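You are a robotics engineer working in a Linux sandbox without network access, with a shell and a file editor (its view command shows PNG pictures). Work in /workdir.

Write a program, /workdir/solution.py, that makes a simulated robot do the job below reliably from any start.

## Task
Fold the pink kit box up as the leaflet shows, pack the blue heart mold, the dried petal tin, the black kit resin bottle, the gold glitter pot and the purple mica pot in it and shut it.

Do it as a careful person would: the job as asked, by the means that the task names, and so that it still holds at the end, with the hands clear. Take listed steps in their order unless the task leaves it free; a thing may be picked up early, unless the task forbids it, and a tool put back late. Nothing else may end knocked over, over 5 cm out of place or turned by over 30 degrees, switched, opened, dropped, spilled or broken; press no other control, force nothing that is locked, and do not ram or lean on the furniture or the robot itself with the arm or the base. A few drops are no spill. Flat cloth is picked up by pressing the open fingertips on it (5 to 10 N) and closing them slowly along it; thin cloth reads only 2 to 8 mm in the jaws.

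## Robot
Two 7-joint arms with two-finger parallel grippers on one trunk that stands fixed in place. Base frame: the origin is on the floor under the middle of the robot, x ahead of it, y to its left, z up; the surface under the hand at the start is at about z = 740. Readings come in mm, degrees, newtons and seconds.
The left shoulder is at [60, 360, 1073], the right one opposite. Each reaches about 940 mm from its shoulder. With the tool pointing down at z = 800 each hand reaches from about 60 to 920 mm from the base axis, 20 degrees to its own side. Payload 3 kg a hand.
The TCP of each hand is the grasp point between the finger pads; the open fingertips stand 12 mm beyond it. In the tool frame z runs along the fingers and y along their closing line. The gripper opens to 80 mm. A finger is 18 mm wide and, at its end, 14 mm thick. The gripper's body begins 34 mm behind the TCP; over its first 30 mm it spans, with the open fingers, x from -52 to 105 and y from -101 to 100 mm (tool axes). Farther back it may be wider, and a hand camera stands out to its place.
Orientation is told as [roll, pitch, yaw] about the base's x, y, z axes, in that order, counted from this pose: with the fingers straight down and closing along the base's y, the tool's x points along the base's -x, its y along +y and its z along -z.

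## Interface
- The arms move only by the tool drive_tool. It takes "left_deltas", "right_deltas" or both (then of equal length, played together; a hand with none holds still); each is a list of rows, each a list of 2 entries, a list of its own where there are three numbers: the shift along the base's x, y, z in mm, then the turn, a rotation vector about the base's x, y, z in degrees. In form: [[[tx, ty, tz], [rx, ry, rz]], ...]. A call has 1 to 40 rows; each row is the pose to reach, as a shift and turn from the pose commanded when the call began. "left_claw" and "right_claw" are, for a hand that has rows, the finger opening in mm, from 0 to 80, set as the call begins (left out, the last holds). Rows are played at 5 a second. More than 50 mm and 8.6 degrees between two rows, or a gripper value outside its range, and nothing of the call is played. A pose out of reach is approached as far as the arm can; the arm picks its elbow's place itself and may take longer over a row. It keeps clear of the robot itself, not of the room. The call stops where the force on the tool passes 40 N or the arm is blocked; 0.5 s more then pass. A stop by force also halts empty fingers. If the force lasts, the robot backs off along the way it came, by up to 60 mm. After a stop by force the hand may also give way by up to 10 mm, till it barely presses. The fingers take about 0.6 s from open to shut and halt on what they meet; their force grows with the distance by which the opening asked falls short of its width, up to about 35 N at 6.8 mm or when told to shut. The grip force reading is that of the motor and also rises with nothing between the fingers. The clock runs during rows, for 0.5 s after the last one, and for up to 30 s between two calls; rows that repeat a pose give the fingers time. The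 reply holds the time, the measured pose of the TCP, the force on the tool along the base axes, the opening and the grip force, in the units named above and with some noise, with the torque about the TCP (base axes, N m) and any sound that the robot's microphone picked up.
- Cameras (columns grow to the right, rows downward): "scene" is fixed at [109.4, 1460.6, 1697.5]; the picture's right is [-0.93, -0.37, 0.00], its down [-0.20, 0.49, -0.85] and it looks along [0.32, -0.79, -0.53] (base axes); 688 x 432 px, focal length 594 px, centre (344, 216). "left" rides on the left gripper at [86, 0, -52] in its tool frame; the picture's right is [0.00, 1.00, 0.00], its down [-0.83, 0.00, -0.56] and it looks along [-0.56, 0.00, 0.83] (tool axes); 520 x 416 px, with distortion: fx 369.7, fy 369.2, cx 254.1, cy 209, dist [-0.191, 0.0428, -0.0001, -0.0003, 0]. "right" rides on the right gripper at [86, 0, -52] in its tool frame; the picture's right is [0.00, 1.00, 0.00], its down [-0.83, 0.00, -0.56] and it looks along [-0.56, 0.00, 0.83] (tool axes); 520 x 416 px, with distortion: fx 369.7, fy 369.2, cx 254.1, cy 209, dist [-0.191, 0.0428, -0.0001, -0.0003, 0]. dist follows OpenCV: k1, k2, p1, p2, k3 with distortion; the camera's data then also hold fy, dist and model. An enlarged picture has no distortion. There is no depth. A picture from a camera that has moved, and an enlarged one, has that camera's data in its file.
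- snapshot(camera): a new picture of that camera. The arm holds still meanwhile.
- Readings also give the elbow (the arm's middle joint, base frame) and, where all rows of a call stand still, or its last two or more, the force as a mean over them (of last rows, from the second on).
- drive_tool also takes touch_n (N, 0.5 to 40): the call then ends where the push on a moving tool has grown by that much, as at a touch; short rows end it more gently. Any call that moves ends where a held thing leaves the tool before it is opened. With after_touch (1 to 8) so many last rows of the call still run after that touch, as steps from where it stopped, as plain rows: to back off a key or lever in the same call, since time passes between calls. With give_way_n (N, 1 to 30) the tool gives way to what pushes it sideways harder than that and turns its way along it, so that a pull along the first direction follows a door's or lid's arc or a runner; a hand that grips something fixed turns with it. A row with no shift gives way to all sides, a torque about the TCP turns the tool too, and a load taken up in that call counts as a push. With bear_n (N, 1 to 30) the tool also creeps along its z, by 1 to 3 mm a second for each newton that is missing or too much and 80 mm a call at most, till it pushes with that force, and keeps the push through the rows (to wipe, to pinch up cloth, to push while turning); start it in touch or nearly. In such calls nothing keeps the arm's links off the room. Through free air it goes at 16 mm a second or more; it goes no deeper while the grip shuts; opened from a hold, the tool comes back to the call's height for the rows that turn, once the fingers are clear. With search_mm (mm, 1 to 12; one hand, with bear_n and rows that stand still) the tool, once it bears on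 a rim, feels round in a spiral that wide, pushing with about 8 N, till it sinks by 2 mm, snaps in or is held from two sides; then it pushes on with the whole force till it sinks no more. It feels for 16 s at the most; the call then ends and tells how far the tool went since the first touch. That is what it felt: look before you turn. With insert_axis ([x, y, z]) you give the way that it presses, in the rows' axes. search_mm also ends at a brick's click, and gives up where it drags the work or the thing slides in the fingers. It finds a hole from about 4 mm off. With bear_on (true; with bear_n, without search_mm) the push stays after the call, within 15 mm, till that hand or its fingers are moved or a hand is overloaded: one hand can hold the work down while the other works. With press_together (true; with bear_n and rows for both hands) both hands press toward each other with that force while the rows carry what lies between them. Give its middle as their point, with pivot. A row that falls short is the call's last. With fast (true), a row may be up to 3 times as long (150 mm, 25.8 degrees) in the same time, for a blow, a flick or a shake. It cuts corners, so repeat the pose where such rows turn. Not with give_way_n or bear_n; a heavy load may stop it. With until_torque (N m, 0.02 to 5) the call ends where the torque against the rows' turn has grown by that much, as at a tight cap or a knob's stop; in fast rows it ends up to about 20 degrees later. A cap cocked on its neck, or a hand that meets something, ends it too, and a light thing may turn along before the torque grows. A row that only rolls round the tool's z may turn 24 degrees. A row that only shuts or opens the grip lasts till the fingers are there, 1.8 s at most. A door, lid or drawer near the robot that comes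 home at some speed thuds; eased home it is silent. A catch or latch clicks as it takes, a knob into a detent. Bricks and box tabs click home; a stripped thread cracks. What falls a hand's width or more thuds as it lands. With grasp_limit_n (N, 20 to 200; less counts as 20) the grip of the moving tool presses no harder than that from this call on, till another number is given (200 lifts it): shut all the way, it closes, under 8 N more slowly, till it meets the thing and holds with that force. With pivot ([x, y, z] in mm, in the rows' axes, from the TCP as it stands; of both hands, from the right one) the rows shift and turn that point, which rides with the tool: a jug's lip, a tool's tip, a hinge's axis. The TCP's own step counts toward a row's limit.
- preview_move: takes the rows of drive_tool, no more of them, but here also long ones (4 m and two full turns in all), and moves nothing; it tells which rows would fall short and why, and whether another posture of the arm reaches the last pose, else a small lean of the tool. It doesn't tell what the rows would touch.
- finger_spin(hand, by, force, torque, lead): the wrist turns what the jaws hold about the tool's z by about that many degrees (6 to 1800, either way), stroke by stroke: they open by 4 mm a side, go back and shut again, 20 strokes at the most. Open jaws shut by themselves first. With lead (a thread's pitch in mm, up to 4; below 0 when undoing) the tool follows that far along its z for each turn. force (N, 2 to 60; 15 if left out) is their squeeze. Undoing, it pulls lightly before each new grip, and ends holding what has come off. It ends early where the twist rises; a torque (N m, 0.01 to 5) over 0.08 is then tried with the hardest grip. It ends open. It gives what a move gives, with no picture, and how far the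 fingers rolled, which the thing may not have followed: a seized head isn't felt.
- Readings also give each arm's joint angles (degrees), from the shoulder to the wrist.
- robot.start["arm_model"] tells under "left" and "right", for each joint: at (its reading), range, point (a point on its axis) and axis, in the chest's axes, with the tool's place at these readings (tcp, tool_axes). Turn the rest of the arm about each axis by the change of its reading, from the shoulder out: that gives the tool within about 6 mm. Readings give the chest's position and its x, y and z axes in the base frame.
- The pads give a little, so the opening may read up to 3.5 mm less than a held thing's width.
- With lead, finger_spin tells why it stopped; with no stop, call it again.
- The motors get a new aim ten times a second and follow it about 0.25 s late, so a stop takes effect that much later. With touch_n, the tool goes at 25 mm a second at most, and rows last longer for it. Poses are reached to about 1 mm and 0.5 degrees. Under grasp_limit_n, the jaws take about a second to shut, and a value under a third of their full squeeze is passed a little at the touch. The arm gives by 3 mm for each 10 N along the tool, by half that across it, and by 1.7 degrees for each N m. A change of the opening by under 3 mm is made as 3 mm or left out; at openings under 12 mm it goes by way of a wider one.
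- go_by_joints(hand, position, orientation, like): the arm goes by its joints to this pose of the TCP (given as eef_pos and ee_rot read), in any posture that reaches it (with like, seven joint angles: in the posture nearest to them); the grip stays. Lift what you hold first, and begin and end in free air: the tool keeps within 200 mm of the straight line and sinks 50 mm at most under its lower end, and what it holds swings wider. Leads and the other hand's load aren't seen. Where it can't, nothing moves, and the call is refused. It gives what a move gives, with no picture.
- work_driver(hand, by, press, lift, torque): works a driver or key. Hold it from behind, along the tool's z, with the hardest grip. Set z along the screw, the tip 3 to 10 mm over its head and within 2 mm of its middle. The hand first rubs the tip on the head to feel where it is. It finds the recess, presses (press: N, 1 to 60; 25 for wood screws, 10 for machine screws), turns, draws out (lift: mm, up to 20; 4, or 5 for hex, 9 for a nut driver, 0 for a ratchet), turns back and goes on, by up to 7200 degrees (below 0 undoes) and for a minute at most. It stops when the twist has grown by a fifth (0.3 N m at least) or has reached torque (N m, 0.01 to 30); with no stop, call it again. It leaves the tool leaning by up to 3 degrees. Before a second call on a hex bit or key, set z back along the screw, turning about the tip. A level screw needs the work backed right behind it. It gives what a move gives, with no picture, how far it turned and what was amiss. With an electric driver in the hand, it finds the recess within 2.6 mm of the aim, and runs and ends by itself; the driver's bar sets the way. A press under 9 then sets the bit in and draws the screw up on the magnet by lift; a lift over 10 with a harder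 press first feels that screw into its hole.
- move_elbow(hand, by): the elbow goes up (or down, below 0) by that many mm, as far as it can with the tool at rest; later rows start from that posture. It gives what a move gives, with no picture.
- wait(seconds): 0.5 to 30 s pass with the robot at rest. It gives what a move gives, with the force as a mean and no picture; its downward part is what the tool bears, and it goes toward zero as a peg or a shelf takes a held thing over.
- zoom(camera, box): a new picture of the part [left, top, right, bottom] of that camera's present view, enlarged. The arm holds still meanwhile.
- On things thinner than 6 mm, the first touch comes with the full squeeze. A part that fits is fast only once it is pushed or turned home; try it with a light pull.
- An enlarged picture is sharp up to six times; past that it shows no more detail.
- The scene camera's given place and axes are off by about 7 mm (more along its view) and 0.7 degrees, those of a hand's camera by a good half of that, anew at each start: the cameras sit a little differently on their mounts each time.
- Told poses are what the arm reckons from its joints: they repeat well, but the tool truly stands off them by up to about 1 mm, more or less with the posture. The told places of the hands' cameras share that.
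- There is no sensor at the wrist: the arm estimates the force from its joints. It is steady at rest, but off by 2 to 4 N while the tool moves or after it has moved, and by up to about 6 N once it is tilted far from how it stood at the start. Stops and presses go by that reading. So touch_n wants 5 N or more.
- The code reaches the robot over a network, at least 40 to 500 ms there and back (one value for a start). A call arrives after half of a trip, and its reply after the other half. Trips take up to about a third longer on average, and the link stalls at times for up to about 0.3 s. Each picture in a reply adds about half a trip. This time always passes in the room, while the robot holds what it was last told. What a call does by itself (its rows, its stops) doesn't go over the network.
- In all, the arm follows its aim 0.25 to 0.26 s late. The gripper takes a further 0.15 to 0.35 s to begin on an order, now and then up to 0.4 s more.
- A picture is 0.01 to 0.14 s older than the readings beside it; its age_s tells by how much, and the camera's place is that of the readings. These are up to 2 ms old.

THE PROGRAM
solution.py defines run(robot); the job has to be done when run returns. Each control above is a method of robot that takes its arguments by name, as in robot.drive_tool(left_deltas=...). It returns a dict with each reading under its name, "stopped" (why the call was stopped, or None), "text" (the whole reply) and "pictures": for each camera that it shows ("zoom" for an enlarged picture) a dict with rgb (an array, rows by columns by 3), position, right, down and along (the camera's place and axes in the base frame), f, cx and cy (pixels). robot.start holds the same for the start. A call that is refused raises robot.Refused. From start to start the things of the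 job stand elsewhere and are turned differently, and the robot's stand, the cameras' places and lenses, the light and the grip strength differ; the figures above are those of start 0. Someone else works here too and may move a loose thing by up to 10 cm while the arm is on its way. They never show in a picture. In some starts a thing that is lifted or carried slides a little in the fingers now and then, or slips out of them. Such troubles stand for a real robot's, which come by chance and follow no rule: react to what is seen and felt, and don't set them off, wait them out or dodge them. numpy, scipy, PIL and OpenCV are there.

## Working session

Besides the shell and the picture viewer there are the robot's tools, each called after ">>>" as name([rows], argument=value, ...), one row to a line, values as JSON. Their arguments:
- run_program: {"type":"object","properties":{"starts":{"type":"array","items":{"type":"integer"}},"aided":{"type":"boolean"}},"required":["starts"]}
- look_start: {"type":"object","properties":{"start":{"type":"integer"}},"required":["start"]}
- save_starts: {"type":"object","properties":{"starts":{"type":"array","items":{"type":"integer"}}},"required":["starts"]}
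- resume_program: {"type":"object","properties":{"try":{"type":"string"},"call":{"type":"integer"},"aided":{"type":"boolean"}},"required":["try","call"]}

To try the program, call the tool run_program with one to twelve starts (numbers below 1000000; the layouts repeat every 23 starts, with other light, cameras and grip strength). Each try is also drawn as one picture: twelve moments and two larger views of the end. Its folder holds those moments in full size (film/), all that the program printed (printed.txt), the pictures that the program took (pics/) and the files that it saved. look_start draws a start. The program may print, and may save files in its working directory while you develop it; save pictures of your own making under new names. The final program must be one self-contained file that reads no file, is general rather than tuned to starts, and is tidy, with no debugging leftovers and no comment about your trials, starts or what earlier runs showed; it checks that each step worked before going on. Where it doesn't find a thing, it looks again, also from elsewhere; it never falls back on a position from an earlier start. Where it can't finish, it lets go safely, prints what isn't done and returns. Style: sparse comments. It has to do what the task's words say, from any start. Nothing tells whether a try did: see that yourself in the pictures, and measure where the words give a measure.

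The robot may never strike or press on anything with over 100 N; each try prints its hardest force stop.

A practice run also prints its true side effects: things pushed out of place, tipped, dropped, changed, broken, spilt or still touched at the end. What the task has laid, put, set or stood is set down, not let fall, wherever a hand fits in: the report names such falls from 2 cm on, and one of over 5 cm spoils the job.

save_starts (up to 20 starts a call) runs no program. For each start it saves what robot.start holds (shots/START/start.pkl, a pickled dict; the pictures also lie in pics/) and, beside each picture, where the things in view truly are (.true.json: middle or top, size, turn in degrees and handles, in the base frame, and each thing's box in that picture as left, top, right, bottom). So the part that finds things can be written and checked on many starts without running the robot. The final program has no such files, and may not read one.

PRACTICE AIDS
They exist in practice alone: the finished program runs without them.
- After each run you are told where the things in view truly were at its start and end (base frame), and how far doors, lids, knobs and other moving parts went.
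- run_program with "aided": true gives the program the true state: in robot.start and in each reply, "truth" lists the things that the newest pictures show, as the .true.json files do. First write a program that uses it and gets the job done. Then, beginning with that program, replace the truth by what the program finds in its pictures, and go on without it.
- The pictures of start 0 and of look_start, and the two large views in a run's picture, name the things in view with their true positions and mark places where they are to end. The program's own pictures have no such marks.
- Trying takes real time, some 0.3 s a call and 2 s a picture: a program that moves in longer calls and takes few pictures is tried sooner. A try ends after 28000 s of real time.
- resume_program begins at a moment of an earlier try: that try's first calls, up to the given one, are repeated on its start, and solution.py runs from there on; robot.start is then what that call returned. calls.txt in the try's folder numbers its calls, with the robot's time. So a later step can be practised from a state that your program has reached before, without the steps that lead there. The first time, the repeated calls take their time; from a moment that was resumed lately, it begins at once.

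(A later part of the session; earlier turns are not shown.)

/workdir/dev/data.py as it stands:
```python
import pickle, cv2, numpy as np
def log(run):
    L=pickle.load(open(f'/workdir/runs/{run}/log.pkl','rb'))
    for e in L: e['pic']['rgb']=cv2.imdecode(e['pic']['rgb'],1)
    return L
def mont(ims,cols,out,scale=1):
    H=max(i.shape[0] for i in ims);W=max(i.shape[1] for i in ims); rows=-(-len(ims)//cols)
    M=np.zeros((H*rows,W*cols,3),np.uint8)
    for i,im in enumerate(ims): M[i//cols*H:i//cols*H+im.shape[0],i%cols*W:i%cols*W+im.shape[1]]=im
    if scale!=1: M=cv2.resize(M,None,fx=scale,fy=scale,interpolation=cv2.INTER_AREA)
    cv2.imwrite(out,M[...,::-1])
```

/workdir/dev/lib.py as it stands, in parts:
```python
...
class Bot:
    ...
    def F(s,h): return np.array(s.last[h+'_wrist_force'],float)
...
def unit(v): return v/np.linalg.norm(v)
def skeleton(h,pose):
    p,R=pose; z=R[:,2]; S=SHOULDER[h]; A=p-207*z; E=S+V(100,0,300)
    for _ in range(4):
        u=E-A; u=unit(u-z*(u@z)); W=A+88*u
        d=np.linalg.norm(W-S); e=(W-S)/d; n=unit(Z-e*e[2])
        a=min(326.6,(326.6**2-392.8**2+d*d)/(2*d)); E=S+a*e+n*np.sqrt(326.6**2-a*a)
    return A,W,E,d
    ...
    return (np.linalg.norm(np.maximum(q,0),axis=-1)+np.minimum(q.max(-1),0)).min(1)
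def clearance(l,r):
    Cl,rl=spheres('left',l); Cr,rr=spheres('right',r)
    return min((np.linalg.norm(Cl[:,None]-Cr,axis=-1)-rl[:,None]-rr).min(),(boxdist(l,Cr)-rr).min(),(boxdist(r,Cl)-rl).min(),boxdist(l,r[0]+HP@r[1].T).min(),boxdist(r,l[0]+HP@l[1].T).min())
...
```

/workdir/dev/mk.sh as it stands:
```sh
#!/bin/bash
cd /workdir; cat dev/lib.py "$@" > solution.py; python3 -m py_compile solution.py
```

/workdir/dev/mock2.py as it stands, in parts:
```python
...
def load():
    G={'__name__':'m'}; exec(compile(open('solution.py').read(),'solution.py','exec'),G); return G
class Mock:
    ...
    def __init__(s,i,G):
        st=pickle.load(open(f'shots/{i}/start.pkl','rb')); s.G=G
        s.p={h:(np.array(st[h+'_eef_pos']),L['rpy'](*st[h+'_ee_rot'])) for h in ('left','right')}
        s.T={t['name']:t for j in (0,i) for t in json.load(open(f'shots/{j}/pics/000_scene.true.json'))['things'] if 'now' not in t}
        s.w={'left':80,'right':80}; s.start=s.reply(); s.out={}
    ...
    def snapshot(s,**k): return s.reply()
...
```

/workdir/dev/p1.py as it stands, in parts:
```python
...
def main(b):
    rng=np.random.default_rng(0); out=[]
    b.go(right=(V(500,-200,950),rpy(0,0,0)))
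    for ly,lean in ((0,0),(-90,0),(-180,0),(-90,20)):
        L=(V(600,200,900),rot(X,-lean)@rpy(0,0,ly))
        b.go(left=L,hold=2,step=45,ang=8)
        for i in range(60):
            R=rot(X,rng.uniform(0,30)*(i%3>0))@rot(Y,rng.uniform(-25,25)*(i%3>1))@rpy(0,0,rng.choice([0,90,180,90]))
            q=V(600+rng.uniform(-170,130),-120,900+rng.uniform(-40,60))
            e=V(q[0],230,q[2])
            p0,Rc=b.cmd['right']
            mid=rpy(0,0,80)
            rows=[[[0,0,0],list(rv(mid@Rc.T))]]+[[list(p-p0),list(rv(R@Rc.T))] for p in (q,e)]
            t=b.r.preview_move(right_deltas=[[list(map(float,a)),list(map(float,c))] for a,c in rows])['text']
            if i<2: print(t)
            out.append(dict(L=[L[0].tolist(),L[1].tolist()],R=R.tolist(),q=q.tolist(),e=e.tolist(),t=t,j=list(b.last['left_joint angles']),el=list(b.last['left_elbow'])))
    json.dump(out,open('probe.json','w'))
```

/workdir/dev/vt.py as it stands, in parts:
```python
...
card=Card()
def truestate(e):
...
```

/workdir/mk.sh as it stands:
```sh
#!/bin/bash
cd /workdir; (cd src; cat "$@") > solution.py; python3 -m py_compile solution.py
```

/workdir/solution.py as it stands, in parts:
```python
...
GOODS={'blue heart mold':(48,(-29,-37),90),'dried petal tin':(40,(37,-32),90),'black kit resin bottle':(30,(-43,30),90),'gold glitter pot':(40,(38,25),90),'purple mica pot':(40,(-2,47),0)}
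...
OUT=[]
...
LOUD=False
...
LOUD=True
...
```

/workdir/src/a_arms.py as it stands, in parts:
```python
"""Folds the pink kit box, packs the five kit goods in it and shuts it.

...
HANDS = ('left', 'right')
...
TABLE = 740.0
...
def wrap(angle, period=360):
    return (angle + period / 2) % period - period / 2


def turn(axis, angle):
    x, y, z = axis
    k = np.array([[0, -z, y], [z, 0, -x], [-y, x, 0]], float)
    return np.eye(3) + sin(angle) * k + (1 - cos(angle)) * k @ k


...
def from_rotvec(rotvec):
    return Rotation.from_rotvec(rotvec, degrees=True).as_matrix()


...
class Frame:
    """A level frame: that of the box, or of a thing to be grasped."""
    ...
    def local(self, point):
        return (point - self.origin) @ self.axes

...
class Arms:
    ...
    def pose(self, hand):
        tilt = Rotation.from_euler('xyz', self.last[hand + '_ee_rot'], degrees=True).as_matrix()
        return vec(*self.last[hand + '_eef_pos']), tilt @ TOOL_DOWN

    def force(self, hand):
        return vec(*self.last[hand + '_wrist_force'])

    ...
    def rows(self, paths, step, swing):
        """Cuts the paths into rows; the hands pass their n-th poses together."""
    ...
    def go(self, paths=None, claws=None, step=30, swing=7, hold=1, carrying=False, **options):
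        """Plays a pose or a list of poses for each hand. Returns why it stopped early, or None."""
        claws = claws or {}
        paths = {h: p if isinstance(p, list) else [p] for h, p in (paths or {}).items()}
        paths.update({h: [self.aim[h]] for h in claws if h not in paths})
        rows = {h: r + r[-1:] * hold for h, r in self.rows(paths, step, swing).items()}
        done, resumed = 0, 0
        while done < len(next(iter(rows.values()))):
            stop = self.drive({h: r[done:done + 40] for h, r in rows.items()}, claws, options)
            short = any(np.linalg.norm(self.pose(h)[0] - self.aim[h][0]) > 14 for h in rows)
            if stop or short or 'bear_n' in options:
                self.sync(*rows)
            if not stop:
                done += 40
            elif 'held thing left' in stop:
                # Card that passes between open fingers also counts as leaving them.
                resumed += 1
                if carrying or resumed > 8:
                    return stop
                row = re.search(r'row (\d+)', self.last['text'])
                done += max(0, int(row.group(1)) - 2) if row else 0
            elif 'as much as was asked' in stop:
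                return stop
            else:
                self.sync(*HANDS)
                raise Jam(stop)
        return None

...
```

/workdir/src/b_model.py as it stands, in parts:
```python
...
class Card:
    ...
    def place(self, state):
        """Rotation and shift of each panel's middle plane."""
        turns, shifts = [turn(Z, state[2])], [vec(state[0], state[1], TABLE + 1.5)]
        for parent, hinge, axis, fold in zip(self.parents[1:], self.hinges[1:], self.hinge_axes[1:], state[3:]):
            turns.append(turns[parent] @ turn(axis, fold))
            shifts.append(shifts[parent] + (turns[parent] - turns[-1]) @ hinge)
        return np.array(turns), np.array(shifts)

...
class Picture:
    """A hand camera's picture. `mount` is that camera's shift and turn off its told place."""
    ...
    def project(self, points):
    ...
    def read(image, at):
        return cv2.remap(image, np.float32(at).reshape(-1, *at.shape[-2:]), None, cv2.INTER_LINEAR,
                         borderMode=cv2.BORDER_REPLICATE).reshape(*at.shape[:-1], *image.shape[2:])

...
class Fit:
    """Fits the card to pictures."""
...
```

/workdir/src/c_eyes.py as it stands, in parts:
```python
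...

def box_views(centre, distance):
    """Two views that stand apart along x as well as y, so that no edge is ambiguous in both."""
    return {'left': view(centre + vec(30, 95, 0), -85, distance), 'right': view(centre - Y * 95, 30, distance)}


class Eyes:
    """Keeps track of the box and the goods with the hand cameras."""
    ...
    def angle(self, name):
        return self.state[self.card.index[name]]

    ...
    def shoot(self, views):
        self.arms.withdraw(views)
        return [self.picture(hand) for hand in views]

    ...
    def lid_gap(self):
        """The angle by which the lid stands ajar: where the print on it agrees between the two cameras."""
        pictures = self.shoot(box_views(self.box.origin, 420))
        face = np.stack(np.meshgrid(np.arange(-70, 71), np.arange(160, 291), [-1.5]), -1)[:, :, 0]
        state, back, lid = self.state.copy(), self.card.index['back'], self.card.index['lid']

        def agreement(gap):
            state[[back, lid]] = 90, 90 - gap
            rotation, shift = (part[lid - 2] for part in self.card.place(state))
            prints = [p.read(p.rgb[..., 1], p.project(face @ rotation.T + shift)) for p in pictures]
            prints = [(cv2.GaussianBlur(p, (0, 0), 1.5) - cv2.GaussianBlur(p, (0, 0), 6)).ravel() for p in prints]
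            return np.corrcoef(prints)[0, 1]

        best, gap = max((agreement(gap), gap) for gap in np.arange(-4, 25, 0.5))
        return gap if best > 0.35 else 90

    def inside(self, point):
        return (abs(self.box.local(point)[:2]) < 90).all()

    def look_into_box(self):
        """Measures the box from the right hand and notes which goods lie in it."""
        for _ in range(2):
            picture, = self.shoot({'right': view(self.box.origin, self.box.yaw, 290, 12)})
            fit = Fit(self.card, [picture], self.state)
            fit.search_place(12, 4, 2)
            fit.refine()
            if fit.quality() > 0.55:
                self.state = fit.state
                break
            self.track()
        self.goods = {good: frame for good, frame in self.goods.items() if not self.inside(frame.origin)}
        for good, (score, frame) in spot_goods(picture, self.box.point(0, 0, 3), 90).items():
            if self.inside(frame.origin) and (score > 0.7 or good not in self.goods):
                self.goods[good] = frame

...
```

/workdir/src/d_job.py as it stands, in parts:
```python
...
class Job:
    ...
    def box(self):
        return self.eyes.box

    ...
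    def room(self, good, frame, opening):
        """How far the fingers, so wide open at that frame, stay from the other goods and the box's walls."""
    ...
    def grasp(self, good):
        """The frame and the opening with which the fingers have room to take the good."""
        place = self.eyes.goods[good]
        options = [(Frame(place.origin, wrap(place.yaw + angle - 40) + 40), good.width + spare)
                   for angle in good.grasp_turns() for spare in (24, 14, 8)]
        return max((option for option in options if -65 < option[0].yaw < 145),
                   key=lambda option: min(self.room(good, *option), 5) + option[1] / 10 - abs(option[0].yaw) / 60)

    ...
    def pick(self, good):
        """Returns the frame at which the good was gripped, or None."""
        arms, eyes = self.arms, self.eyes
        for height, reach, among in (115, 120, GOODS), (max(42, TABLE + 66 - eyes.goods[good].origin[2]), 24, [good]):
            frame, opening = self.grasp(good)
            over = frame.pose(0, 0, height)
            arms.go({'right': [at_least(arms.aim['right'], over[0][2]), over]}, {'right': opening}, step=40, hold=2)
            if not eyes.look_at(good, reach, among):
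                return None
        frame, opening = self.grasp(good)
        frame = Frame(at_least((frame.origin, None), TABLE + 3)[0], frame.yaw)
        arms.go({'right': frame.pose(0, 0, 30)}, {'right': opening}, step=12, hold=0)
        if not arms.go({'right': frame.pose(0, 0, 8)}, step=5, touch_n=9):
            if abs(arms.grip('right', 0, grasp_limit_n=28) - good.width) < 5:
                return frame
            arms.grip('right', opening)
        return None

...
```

```bash
cd /workdir; cp src/x_dev.py dev/x_dev_old.py; cat > src/x_dev.py <<'EOF'


# ---- dev only
import sys,pickle,time,builtins,copy
np.set_printoptions(suppress=True,linewidth=200,precision=1)
KEYS={'left side':('side',-1),'right side':('side',1),'left front ear':('ear',-1,-1),'right front ear':('ear',1,-1),'left back ear':('ear',-1,1),'right back ear':('ear',1,1),'front wall':'front','wall top':'top','inner wall':'inner','back wall':'back','lid':'lid','left lid wing':('wing',-1),'right lid wing':('wing',1),'lid flap':'flap'}
ABBR=dict(zip(KEYS.values(),'LS RS LF RF LB RB FW WT IW BW LID LW RW FL'.split()))
VERBOSE=[]; TRUTH={}; LOG=[]; CALLS=[0]; FRESH={}; SHOWN={}; STATES=[]; OUT=[]; TRACE=[]; LOUD=False; NOW={}
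def print(*a):
    t=' '.join(map(str,a)); OUT.append(t)
    if LOUD or t.startswith(('Not done','Stopped')): builtins.print(t)
class Spy:
    def __init__(s,r): s.r=r; s.start=r.start; s.Refused=r.Refused; s.take(r.start); CALLS[0]=0
    def take(s,o):
        CALLS[0]+=1
        for t in o.get('truth') or []: n=t['name'].replace('pink kit box ',''); TRUTH[n]=t; FRESH[n]=CALLS[0]
        if 'left_eef_pos' in o: NOW.update({k:v for k,v in o.items() if k not in('pictures','truth')})
        return o
    def __getattr__(s,n):
        def f(**k):
            try: o=s.take(getattr(s.r,n)(**k))
            except s.r.Refused as e:
                print(f'   #{CALLS[0]} REFUSED',WHERE(),str(e)[:200]); raise
            TRACE.append(dict(call=CALLS[0],name=n,where=WHERE(),args=k,reply={k:v for k,v in o.items() if k not in('pictures',)}))
            if n!='snapshot':
                ex=[l for l in o['text'].split('\n') if not l.startswith(('time_s','left_','right_','chest','left joints allow','right joints allow','stops so far')) and 'as much as was asked' not in l and 'held thing left' not in l]
                if VERBOSE: print(f' #{CALLS[0]}',WHERE().split('<')[-1],' '.join(f'{ABBR[v]}={TRUTH[k]["now"]:.0f}' for k,v in KEYS.items() if ABBR[v] in VERBOSE and FRESH.get(k)==CALLS[0]),*[f"{h[0]}F{np.round(o[h+'_wrist_force']).astype(int).tolist()} w{o[h+'_width']} g{o[h+'_gripper_force']:.0f}" for h in HANDS if h in VERBOSE],*([TRUTH['pink kit box']['centre'][:2],TRUTH['pink kit box']['yaw'],TRUTH['pink kit box']['tilt'] or ''] if TRUTH else []))
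                if ex: print(f'   #{CALLS[0]} !!',WHERE(),' | '.join(ex)[:170])
            return o
        return f
def WHERE(n=2):
    f=sys._getframe(1); w=[]
    while f:
        if f.f_code.co_name not in ('f','drive','go','run','until','work','follow','WHERE','<module>','wrapped','picture','dev_picture','shoot','<listcomp>','<lambda>','REPORT','fold','slide') and f.f_code.co_filename==WHERE.__code__.co_filename: w.append(f'{f.f_code.co_name}:{f.f_lineno}')
        f=f.f_back
    return '<'.join(w[:n])
PIV={'back wall':(0,86.6),'right side':(91.5,0),'left side':(-91.5,0),'front wall':(0,-86.6)}
def TRUEBOX():
    t=TRUTH['pink kit box']; A=[(0,0)];B=[t['centre'][:2]]
    for k,v in PIV.items():
        if k in TRUTH and FRESH[k]>=CALLS[0]-1: A.append(v);B.append(TRUTH[k]['pivot'][:2])
    A=np.array(A,float);B=np.array(B,float); yaw=t['yaw']
    if len(A)>=4:
        a=A-A.mean(0);c=B-B.mean(0); yaw=(yaw+2*np.degrees(np.arctan2((a[:,0]*c[:,1]-a[:,1]*c[:,0]).sum(),(a*c).sum())))/3
    return Frame((*(B-A@turn(Z,yaw)[:2,:2].T).mean(0),TABLE),yaw)
def TRUEANGLES(): return {v:TRUTH[k]['now'] for k,v in KEYS.items() if k in TRUTH and FRESH[k]>=CALLS[0]-1}
def dev_picture(s,h):
    o=s.robot.snapshot(camera=h); p=dict(o['pictures'][h]); p['rgb']=cv2.imencode('.png',p['rgb'])[1]
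    LOG.append(dict(hand=h,pic=p,where=WHERE(3),call=CALLS[0],truth=dict(TRUTH),fresh=dict(FRESH),mount=s.mounts[h].copy(),state=copy.copy(s.state),loose=list(s.loose)))
    return Picture(o['pictures'][h],s.mounts[h])
Eyes.picture=dev_picture
QUAL=[0]
_quality=Fit.quality
def dev_quality(s): QUAL[0]=_quality(s); return QUAL[0]
Fit.quality=dev_quality
def SAVE(s): STATES.append(dict(call=CALLS[0],state=s.state.tolist(),mounts={h:m.tolist() for h,m in s.mounts.items()},loose=list(s.loose),goods={g.name:(f.origin.tolist(),float(f.yaw)) for g,f in s.goods.items()}))
def REPORT(s,tag,t0):
    SAVE(s); A=TRUEANGLES() if TRUTH else {}; parts=[]
    for k,n in ABBR.items():
        a=s.angle(k); bad=k in A and abs(A[k]-a)>5
        if abs(a-SHOWN.get(k,0))>4 or bad: parts.append(f'{n}={a:.0f}'+(f'(true {A[k]:.0f})' if bad else '')); SHOWN[k]=a
    e=''
    if TRUTH: B=TRUEBOX(); e=f'err {s.state[0]-B.origin[0]:.1f},{s.state[1]-B.origin[1]:.1f},{s.state[2]-B.yaw:.1f}'
    print(f'#{CALLS[0]} t{NOW["time_s"]:.0f}',tag,*parts,f'box {s.state[0]:.0f},{s.state[1]:.0f},{s.state[2]:.1f}',e,f'q{QUAL[0]:.2f}','j3',*[f"{NOW[h+'_joint angles'][2]:.0f}" for h in HANDS],f'cpu{time.process_time()-t0:.0f}')
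def GOODREP(s,gs):
    w=[]
    for g in gs:
        if g not in s.goods: w.append(g.name.split()[-2]+':-'); continue
        f=s.goods[g]; t=TRUTH.get(g.name); w.append(f'{g.name.split()[-2]}:'+(f'in{s.box.local(f.origin)[:2].round().astype(int).tolist()}' if s.inside(f.origin) else f'{f.origin.round().astype(int).tolist()}'))
        if t: w[-1]+=f'e{np.linalg.norm(f.origin[:2]-t["centre"][:2]):.1f}'+('' if g.colour else f'/{wrap(f.yaw-t["yaw"],90):.0f}')
    return ' '.join(w)
def hook(name,after):
    inner=getattr(Eyes,name)
    def wrapped(s,*a,**k):
        t0=time.process_time(); r=inner(s,*a,**k); after(s,t0,r,*a); return r
    setattr(Eyes,name,wrapped)
STEP=['']
hook('find_blank',lambda s,t0,r:REPORT(s,'blank '+str([m.round(1).tolist() for m in s.mounts.values()]),t0))
hook('track',lambda s,t0,r,*a:REPORT(s,STEP[0],t0))
hook('look_into_box',lambda s,t0,r:REPORT(s,'into '+GOODREP(s,[g for g in GOODS if g in s.goods and s.inside(s.goods[g].origin)]),t0))
hook('search',lambda s,t0,r,*a:print(f'#{CALLS[0]} search',GOODREP(s,GOODS),f'cpu{time.process_time()-t0:.0f}'))
hook('look_at',lambda s,t0,r,g,*a:print(f'#{CALLS[0]}   look',GOODREP(s,[g]),f'cpu{time.process_time()-t0:.0f}'))
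hook('lid_gap',lambda s,t0,r:print(f'#{CALLS[0]} gap',r,{ABBR[k]:a for k,a in (TRUEANGLES() if TRUTH else {}).items() if k in('back','lid','flap')}))
_until=Job.until
def dev_until(s,what,*a,**k): STEP[0]=what.split()[-1]; return _until(s,what,*a,**k)
dev_until.__code__=dev_until.__code__.replace(co_name='until')
Job.until=dev_until
_run=run
def run(robot):
    try: _run(Spy(robot))
    finally:
        open('out.txt','w').write('\n'.join(OUT)+'\n')
        pickle.dump(LOG,open('log.pkl','wb')); pickle.dump(STATES,open('states.pkl','wb')); pickle.dump(TRACE,open('trace.pkl','wb'))
EOF
cat > dev/mock3.py <<'EOF'
import sys,pickle,json,numpy as np,runpy,io,contextlib
from scipy.spatial.transform import Rotation as Rot
L=runpy.run_path('dev/lib.py')
def load():
    G={'__name__':'m'}; exec(compile(open('solution.py').read(),'solution.py','exec'),G); return G
class Mock:
    class Refused(Exception): pass
    def __init__(s,i,G):
        st=pickle.load(open(f'shots/{i}/start.pkl','rb')); s.G=G
        s.p={h:(np.array(st[h+'_eef_pos']),L['rpy'](*st[h+'_ee_rot'])) for h in ('left','right')}
        s.T={t['name']:t for j in (0,i) for t in json.load(open(f'shots/{j}/pics/000_scene.true.json'))['things'] if 'now' not in t}
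        s.w={'left':80,'right':80}; s.start=s.reply(); s.out={}; s.n=0; s.held=0
    def reply(s):
        r=dict(stopped=None,text='time_s',pictures={},time_s=0)
        for h,(p,R) in s.p.items():
            r[h+'_eef_pos']=list(p); r[h+'_ee_rot']=list(Rot.from_matrix(R@L['R0']).as_euler('xyz',degrees=True)); r[h+'_wrist_force']=[0,0,0]; r[h+'_width']=s.w[h]; r[h+'_joint angles']=[0]*7
        return r
    def drive_tool(s,**k):
        stop=None; rows={h:[(s.p[h][0]+d[0],Rot.from_rotvec(d[1],degrees=True).as_matrix()@s.p[h][1]) for d in k[h+'_deltas']] for h in s.p if h+'_deltas' in k}
        N=len(next(iter(rows.values()))); s.n+=N
        c=[];pl=[];d=[]
        for i in sorted(set(list(range(0,N,2))+[N-1])):
            P=[rows[h][i] if h in rows else s.p[h] for h in ('left','right')]
            c.append((L['clearance'](*P),i)); pl.append(L['planner'](*P)); d+=[L['skeleton'](h,rows[h][i])[3] for h in rows]
        xm=min(p[0] for h in rows for p,_ in rows[h])
        if min(c)[0]<8 or min(pl)<12 or max(d)>712 or xm<450: s.out.setdefault(s.G['WHERE'](3),[]).append(f'{s.G["STEP"][0]} c{min(c)[0]:.0f}@{min(c)[1]}/{N} p{min(pl):.0f} r{max(d):.0f} x{xm:.0f}')
        for h in rows:
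            p,R=rows[h][-1]
            if 'touch_n' in k and p[2]<755 and k['touch_n']<7: p[2]=755; stop='as much as was asked'
            s.p[h]=(p,R); s.w[h]=k.get(h+'_claw',s.w[h])
            if s.w[h]==0 and 'grasp_limit_n' in k: s.w[h]=s.held
        r=s.reply(); r['stopped']=stop; return r
for i in map(int,sys.argv[1:]):
    G=load(); m=Mock(i,G); J,E=G['Job'],G['Eyes']; F=G['Frame']; Fit=G['Fit']
    t=m.T['pink kit box']; true=np.r_[t['centre'][:2],t['yaw'],np.zeros(14)]
    E.picture=lambda s,h:None
    class FakeFit:
        def __init__(s,card,pictures,state): s.state=np.array(state,float) if G['STEP'][0] else true.copy()
        def search_place(s,*a,**k): pass
        refine=settle=search_place
        def quality(s): return 1
        def score(s,*a): return 1
    G['Fit']=FakeFit; G['REPORT']=lambda *a:0; G['GOODREP']=lambda *a:''
    world={g:F((*m.T[g.name]['centre'][:2],748),m.T[g.name]['yaw']+90) for g in G['GOODS']}
    G['spot_goods']=lambda p,c,r,goods=G['GOODS']:{g:(0.9,f) for g,f in world.items() if g in goods and abs(f.origin-c)[:2].max()<r}
    def gap(s): s.shoot(G['box_views'](s.box.origin,420)); return 0
    E.lid_gap=gap
    sd,pk,lt=J.set_down,J.pick,J.latch
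    def set_down(s,frame,good):
        world[good]=frame; print(good.name,s.box.local(frame.origin).round(),round(frame.yaw-s.box.yaw),file=sys.stderr if len(sys.argv)==2 else None); return sd(s,frame,good)
    def pick(s,g):
        m.held=g.width; r=pk(s,g); print('  took',round(r.yaw),round(s.room(g,r,s.grasp.__func__(s,g)[1])),file=sys.stderr if len(sys.argv)==2 else None); return r
    def latch(s): s.arms.clicks=2; lt(s)
    J.set_down,J.pick,J.latch=set_down,pick,latch
    with contextlib.redirect_stdout(io.StringIO()): G['_run'](G['Spy'](m))
    print(i,'rows',m.n,[l for l in G['OUT'] if l.startswith(('Not','Stopp'))])
    for k,v in m.out.items(): print('  ',k,v)
EOF
bash mk.sh a_arms.py b_model.py c_goods.py c_eyes.py d_job.py x_dev.py && time python3 dev/mock3.py 0
```

```text
0 rows 2078 []
   reach:181<fold_ear:782<fold_up:1073 ['in c141@8/12 p141 r590 x436', 'in c141@12/16 p150 r547 x402']
   fold_ear:787<fold_up:1073 ['in c59@22/23 p86 r414 x443', 'in c59@22/23 p70 r574 x408']  took -3 20
blue heart mold [-29. -37.   3.] 90
  took 5 28
dried petal tin [ 37. -32.   3.] 90
  took 6 47
black kit resin bottle [-43.  30.   3.] 90
  took -3 39
gold glitter pot [38. 25.  3.] 90
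  took -6 62
purple mica pot [-2. 47.  3.] 0

real	0m3.462s
user	0m3.488s
sys	0m0.068s
```

```bash
cd /workdir; python3 dev/mock3.py $(seq 1 19) | grep -v -e took -e '\[.*\] [0-9]*$' | grep -v fold_ear | cut -c1-220; cat > t11.py <<'EOF'
exec(open('dev/vt.py').read()); exec(open('src/c_goods.py').read()+open('src/c_eyes.py').read())
L=log('042_start0')
for e in L[-4:]: print(e['where'],e['hand'],truestate(e))
E=Eyes(None,None); E.state=truestate(L[-1])
for off in (0,0,0),(2,2,1),(-3,3,0):
    E.state=truestate(L[-1]); E.state[:3]+=off
    E.shoot=lambda v:[Picture(e['pic'],np.zeros(6)) for e in L[-2:]]
    t=time.time(); print(E.lid_gap(),time.time()-t)
mont([e['pic']['rgb'] for e in L[-2:]],2,'pics/a.png')
EOF
python3 t11.py
```

```text
1 rows 2090 []
2 rows 2117 []
3 rows 2103 []
   reach:181<raise_side:760<fold_side:1062 ['wall c61@14/18 p80 r508 x446']
   land:199<crease:728<raise_side:762 ['wall c60@2/3 p80 r476 x447']
   land:201<crease:728<raise_side:762 ['wall c60@4/9 p81 r479 x447']
   crease:749<raise_side:762<fold_side:1062 ['wall c28@32/40 p51 r519 x446']
4 rows 2093 []
5 rows 2075 []
6 rows 2081 []
7 rows 2106 []
8 rows 2091 []
9 rows 2119 []
10 rows 2083 []
11 rows 2105 []
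12 rows 2079 []
13 rows 2082 []
   reach:181<raise_side:760<fold_side:1062 ['wall c61@8/12 p70 r619 x424']
   land:199<crease:728<raise_side:762 ['wall c60@2/3 p66 r325 x425']
   land:201<crease:728<raise_side:762 ['wall c60@4/9 p62 r330 x425']
   crease:744<raise_side:762<fold_side:1062 ['wall c37@15/16 p58 r338 x429']
   crease:749<raise_side:762<fold_side:1062 ['wall c28@32/40 p58 r365 x424']
14 rows 2120 []
15 rows 2113 []
16 rows 2101 []
17 rows 2076 []
18 rows 2110 []
19 rows 2122 []
look:251 left [601.97  82.41  -9.    89.5   82.5   96.7   23.3    6.    48.8   89.8   89.6   86.7   93.7   88.9   89.6   83.3   95.3 ]
look:251 right [601.97  82.41  -9.    89.5   82.5   96.7   23.3    6.    48.8   89.8   89.6   86.7   93.7   88.9   89.6   83.3   95.3 ]
look:251<shut:475 left [602.33  80.33  -9.    89.5   83.1   96.    87.7   92.5   87.2   89.7   89.6   89.5   93.5   89.3   89.6   89.7   94.8 ]
look:251<shut:475 right [602.33  80.33  -9.    89.5   83.1   96.    87.7   92.5   87.2   89.7   89.6   89.5   93.5   89.3   89.6   89.7   94.8 ]
90 0.19758939743041992
90 0.19997763633728027
90 0.1967639923095703
```

View /workdir/pics/a.png

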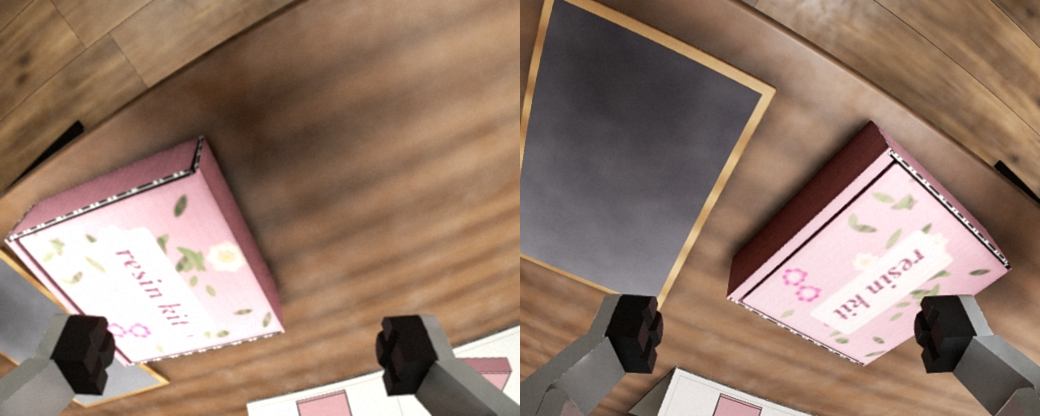

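```bash
cd /workdir; cat > t11.py <<'EOF'
exec(open('dev/vt.py').read()); exec(open('src/c_goods.py').read()+open('src/c_eyes.py').read())
L=log('042_start0')
mounts={h:np.zeros(6) for h in HANDS}
n=[i for i,e in enumerate(L) if 'begin' in e['where']]; print(n,[e['where'] for e in L[:10]])
n=n or [0,1]
fit=Fit(card,[Picture(L[i]['pic'],mounts[L[i]['hand']]) for i in n],truestate(L[0])); fit.refine(mounts=mounts.values(),scales=(4,2,2,1,1)); print(fit.state[:3],mounts,fit.quality())
P=[Picture(e['pic'],mounts[e['hand']]) for e in L[-2:]]
state=truestate(L[-1]); back,lid=card.index['back'],card.index['lid']
face = np.stack(np.meshgrid(np.arange(-70, 71), np.arange(160, 291), [-1.5]), -1)[:, :, 0]
ims=[]
for gap in np.arange(-4,10,1):
    state[[back, lid]] = 90, 90 - gap
    rotation, shift = (part[lid - 2] for part in card.place(state))
    pr = [p.read(p.rgb[..., 1], p.project(face @ rotation.T + shift)) for p in P]
    if gap==0: ims+=[cv2.cvtColor(p.astype(np.uint8),8) for p in pr]
    pr = [(cv2.GaussianBlur(p, (0, 0), 1.5) - cv2.GaussianBlur(p, (0, 0), 6)).ravel() for p in pr]
    print(gap,np.corrcoef(pr)[0,1])
mont(ims,2,'pics/a.png',3)
EOF
python3 t11.py
```

```text
[0, 1, 2, 3, 4, 5, 6, 7] ['begin:217', 'begin:217', 'begin:219', 'begin:219', 'begin:219', 'begin:219', 'begin:219', 'begin:219', 'look:251', 'look:251']
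[615.72 173.2    0.29] {'left': array([ 2.18,  0.53, -0.22,  0.04,  0.27,  0.13]), 'right': array([-5.22,  4.99, -5.68, -0.02, -0.18, -0.28])} 0.8754075267458049
-4 0.12986786931421052
-3 0.23724110702658202
-2 0.4246771611155142
-1 0.5603819736059636
0 0.43368965884450816
1 0.14854642176921903
2 0.023755402384391274
3 0.017036160959809584
4 -0.02612338724906756
5 -0.025760371566076176
6 -0.005341921007245088
7 -0.016068795712760122
8 0.010753126907038826
9 0.06325181781513864
```

View /workdir/pics/a.png

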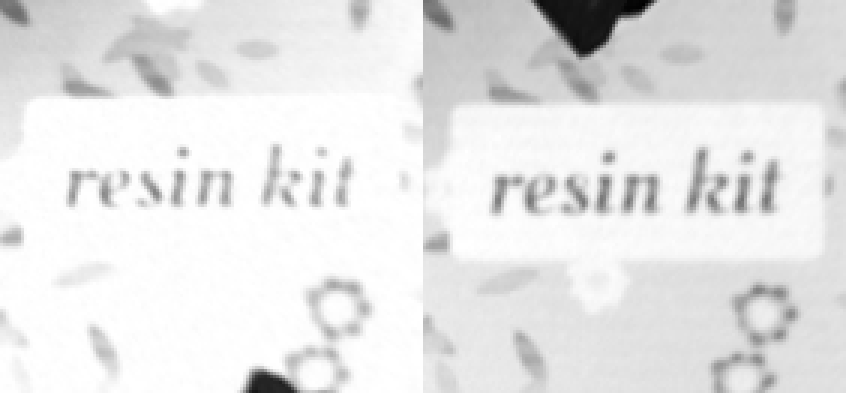

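```bash
cd /workdir; python3 - <<'EOF'
p='src/c_eyes.py'; s=open(p).read()
old=s[s.index("            prints = [(cv2.GaussianBlur(p, (0, 0), 1.5)"):s.index("        best, gap = max((agreement")]
new='''            a, b = (np.tanh((cv2.GaussianBlur(p, (0, 0), 1.5) - cv2.GaussianBlur(p, (0, 0), 6)) / 8) for p in prints)
            return (cv2.matchTemplate(a, b[4:-4, 4:-4], cv2.TM_CCOEFF_NORMED) - 0.03 * np.hypot(*np.mgrid[-4:5, -4:5])).max()

'''
s=s.replace(old,new); open(p,'w').write(s)
EOF
cat > t11.py <<'EOF'
exec(open('dev/vt.py').read()); exec(open('src/c_goods.py').read()+open('src/c_eyes.py').read().replace("        return gap if best","        print(best,gap)\n        return gap if best"))
L=log('042_start0')
mounts={h:np.zeros(6) for h in HANDS}
fit=Fit(card,[Picture(L[i]['pic'],mounts[L[i]['hand']]) for i in range(8)],truestate(L[0])); fit.refine(mounts=mounts.values(),scales=(4,2,2,1,1))
E=Eyes(None,None)
for sl in slice(-2,None),slice(-4,-2):
  for off in (0,0,0),(4,4,2),(-3,3,0):
    E.state=truestate(L[-1]); E.state[:3]+=off
    E.shoot=lambda v:[Picture(e['pic'],mounts[e['hand']]) for e in L[sl]]
    t=time.time(); print(E.lid_gap(),time.time()-t)
EOF
python3 t11.py; bash mk.sh a_arms.py b_model.py c_goods.py c_eyes.py d_job.py x_dev.py
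```

```text
0.7456421852111816 -1.0
-1.0 0.25464630126953125
0.7333940267562866 -0.5
-0.5 0.22660422325134277
0.7439965605735779 -0.5
-0.5 0.21634960174560547
0.053382039070129395 12.5
90 0.21964645385742188
0.052210647612810135 12.0
90 0.2199997901916504
0.05280352383852005 12.0
90 0.22328543663024902
```

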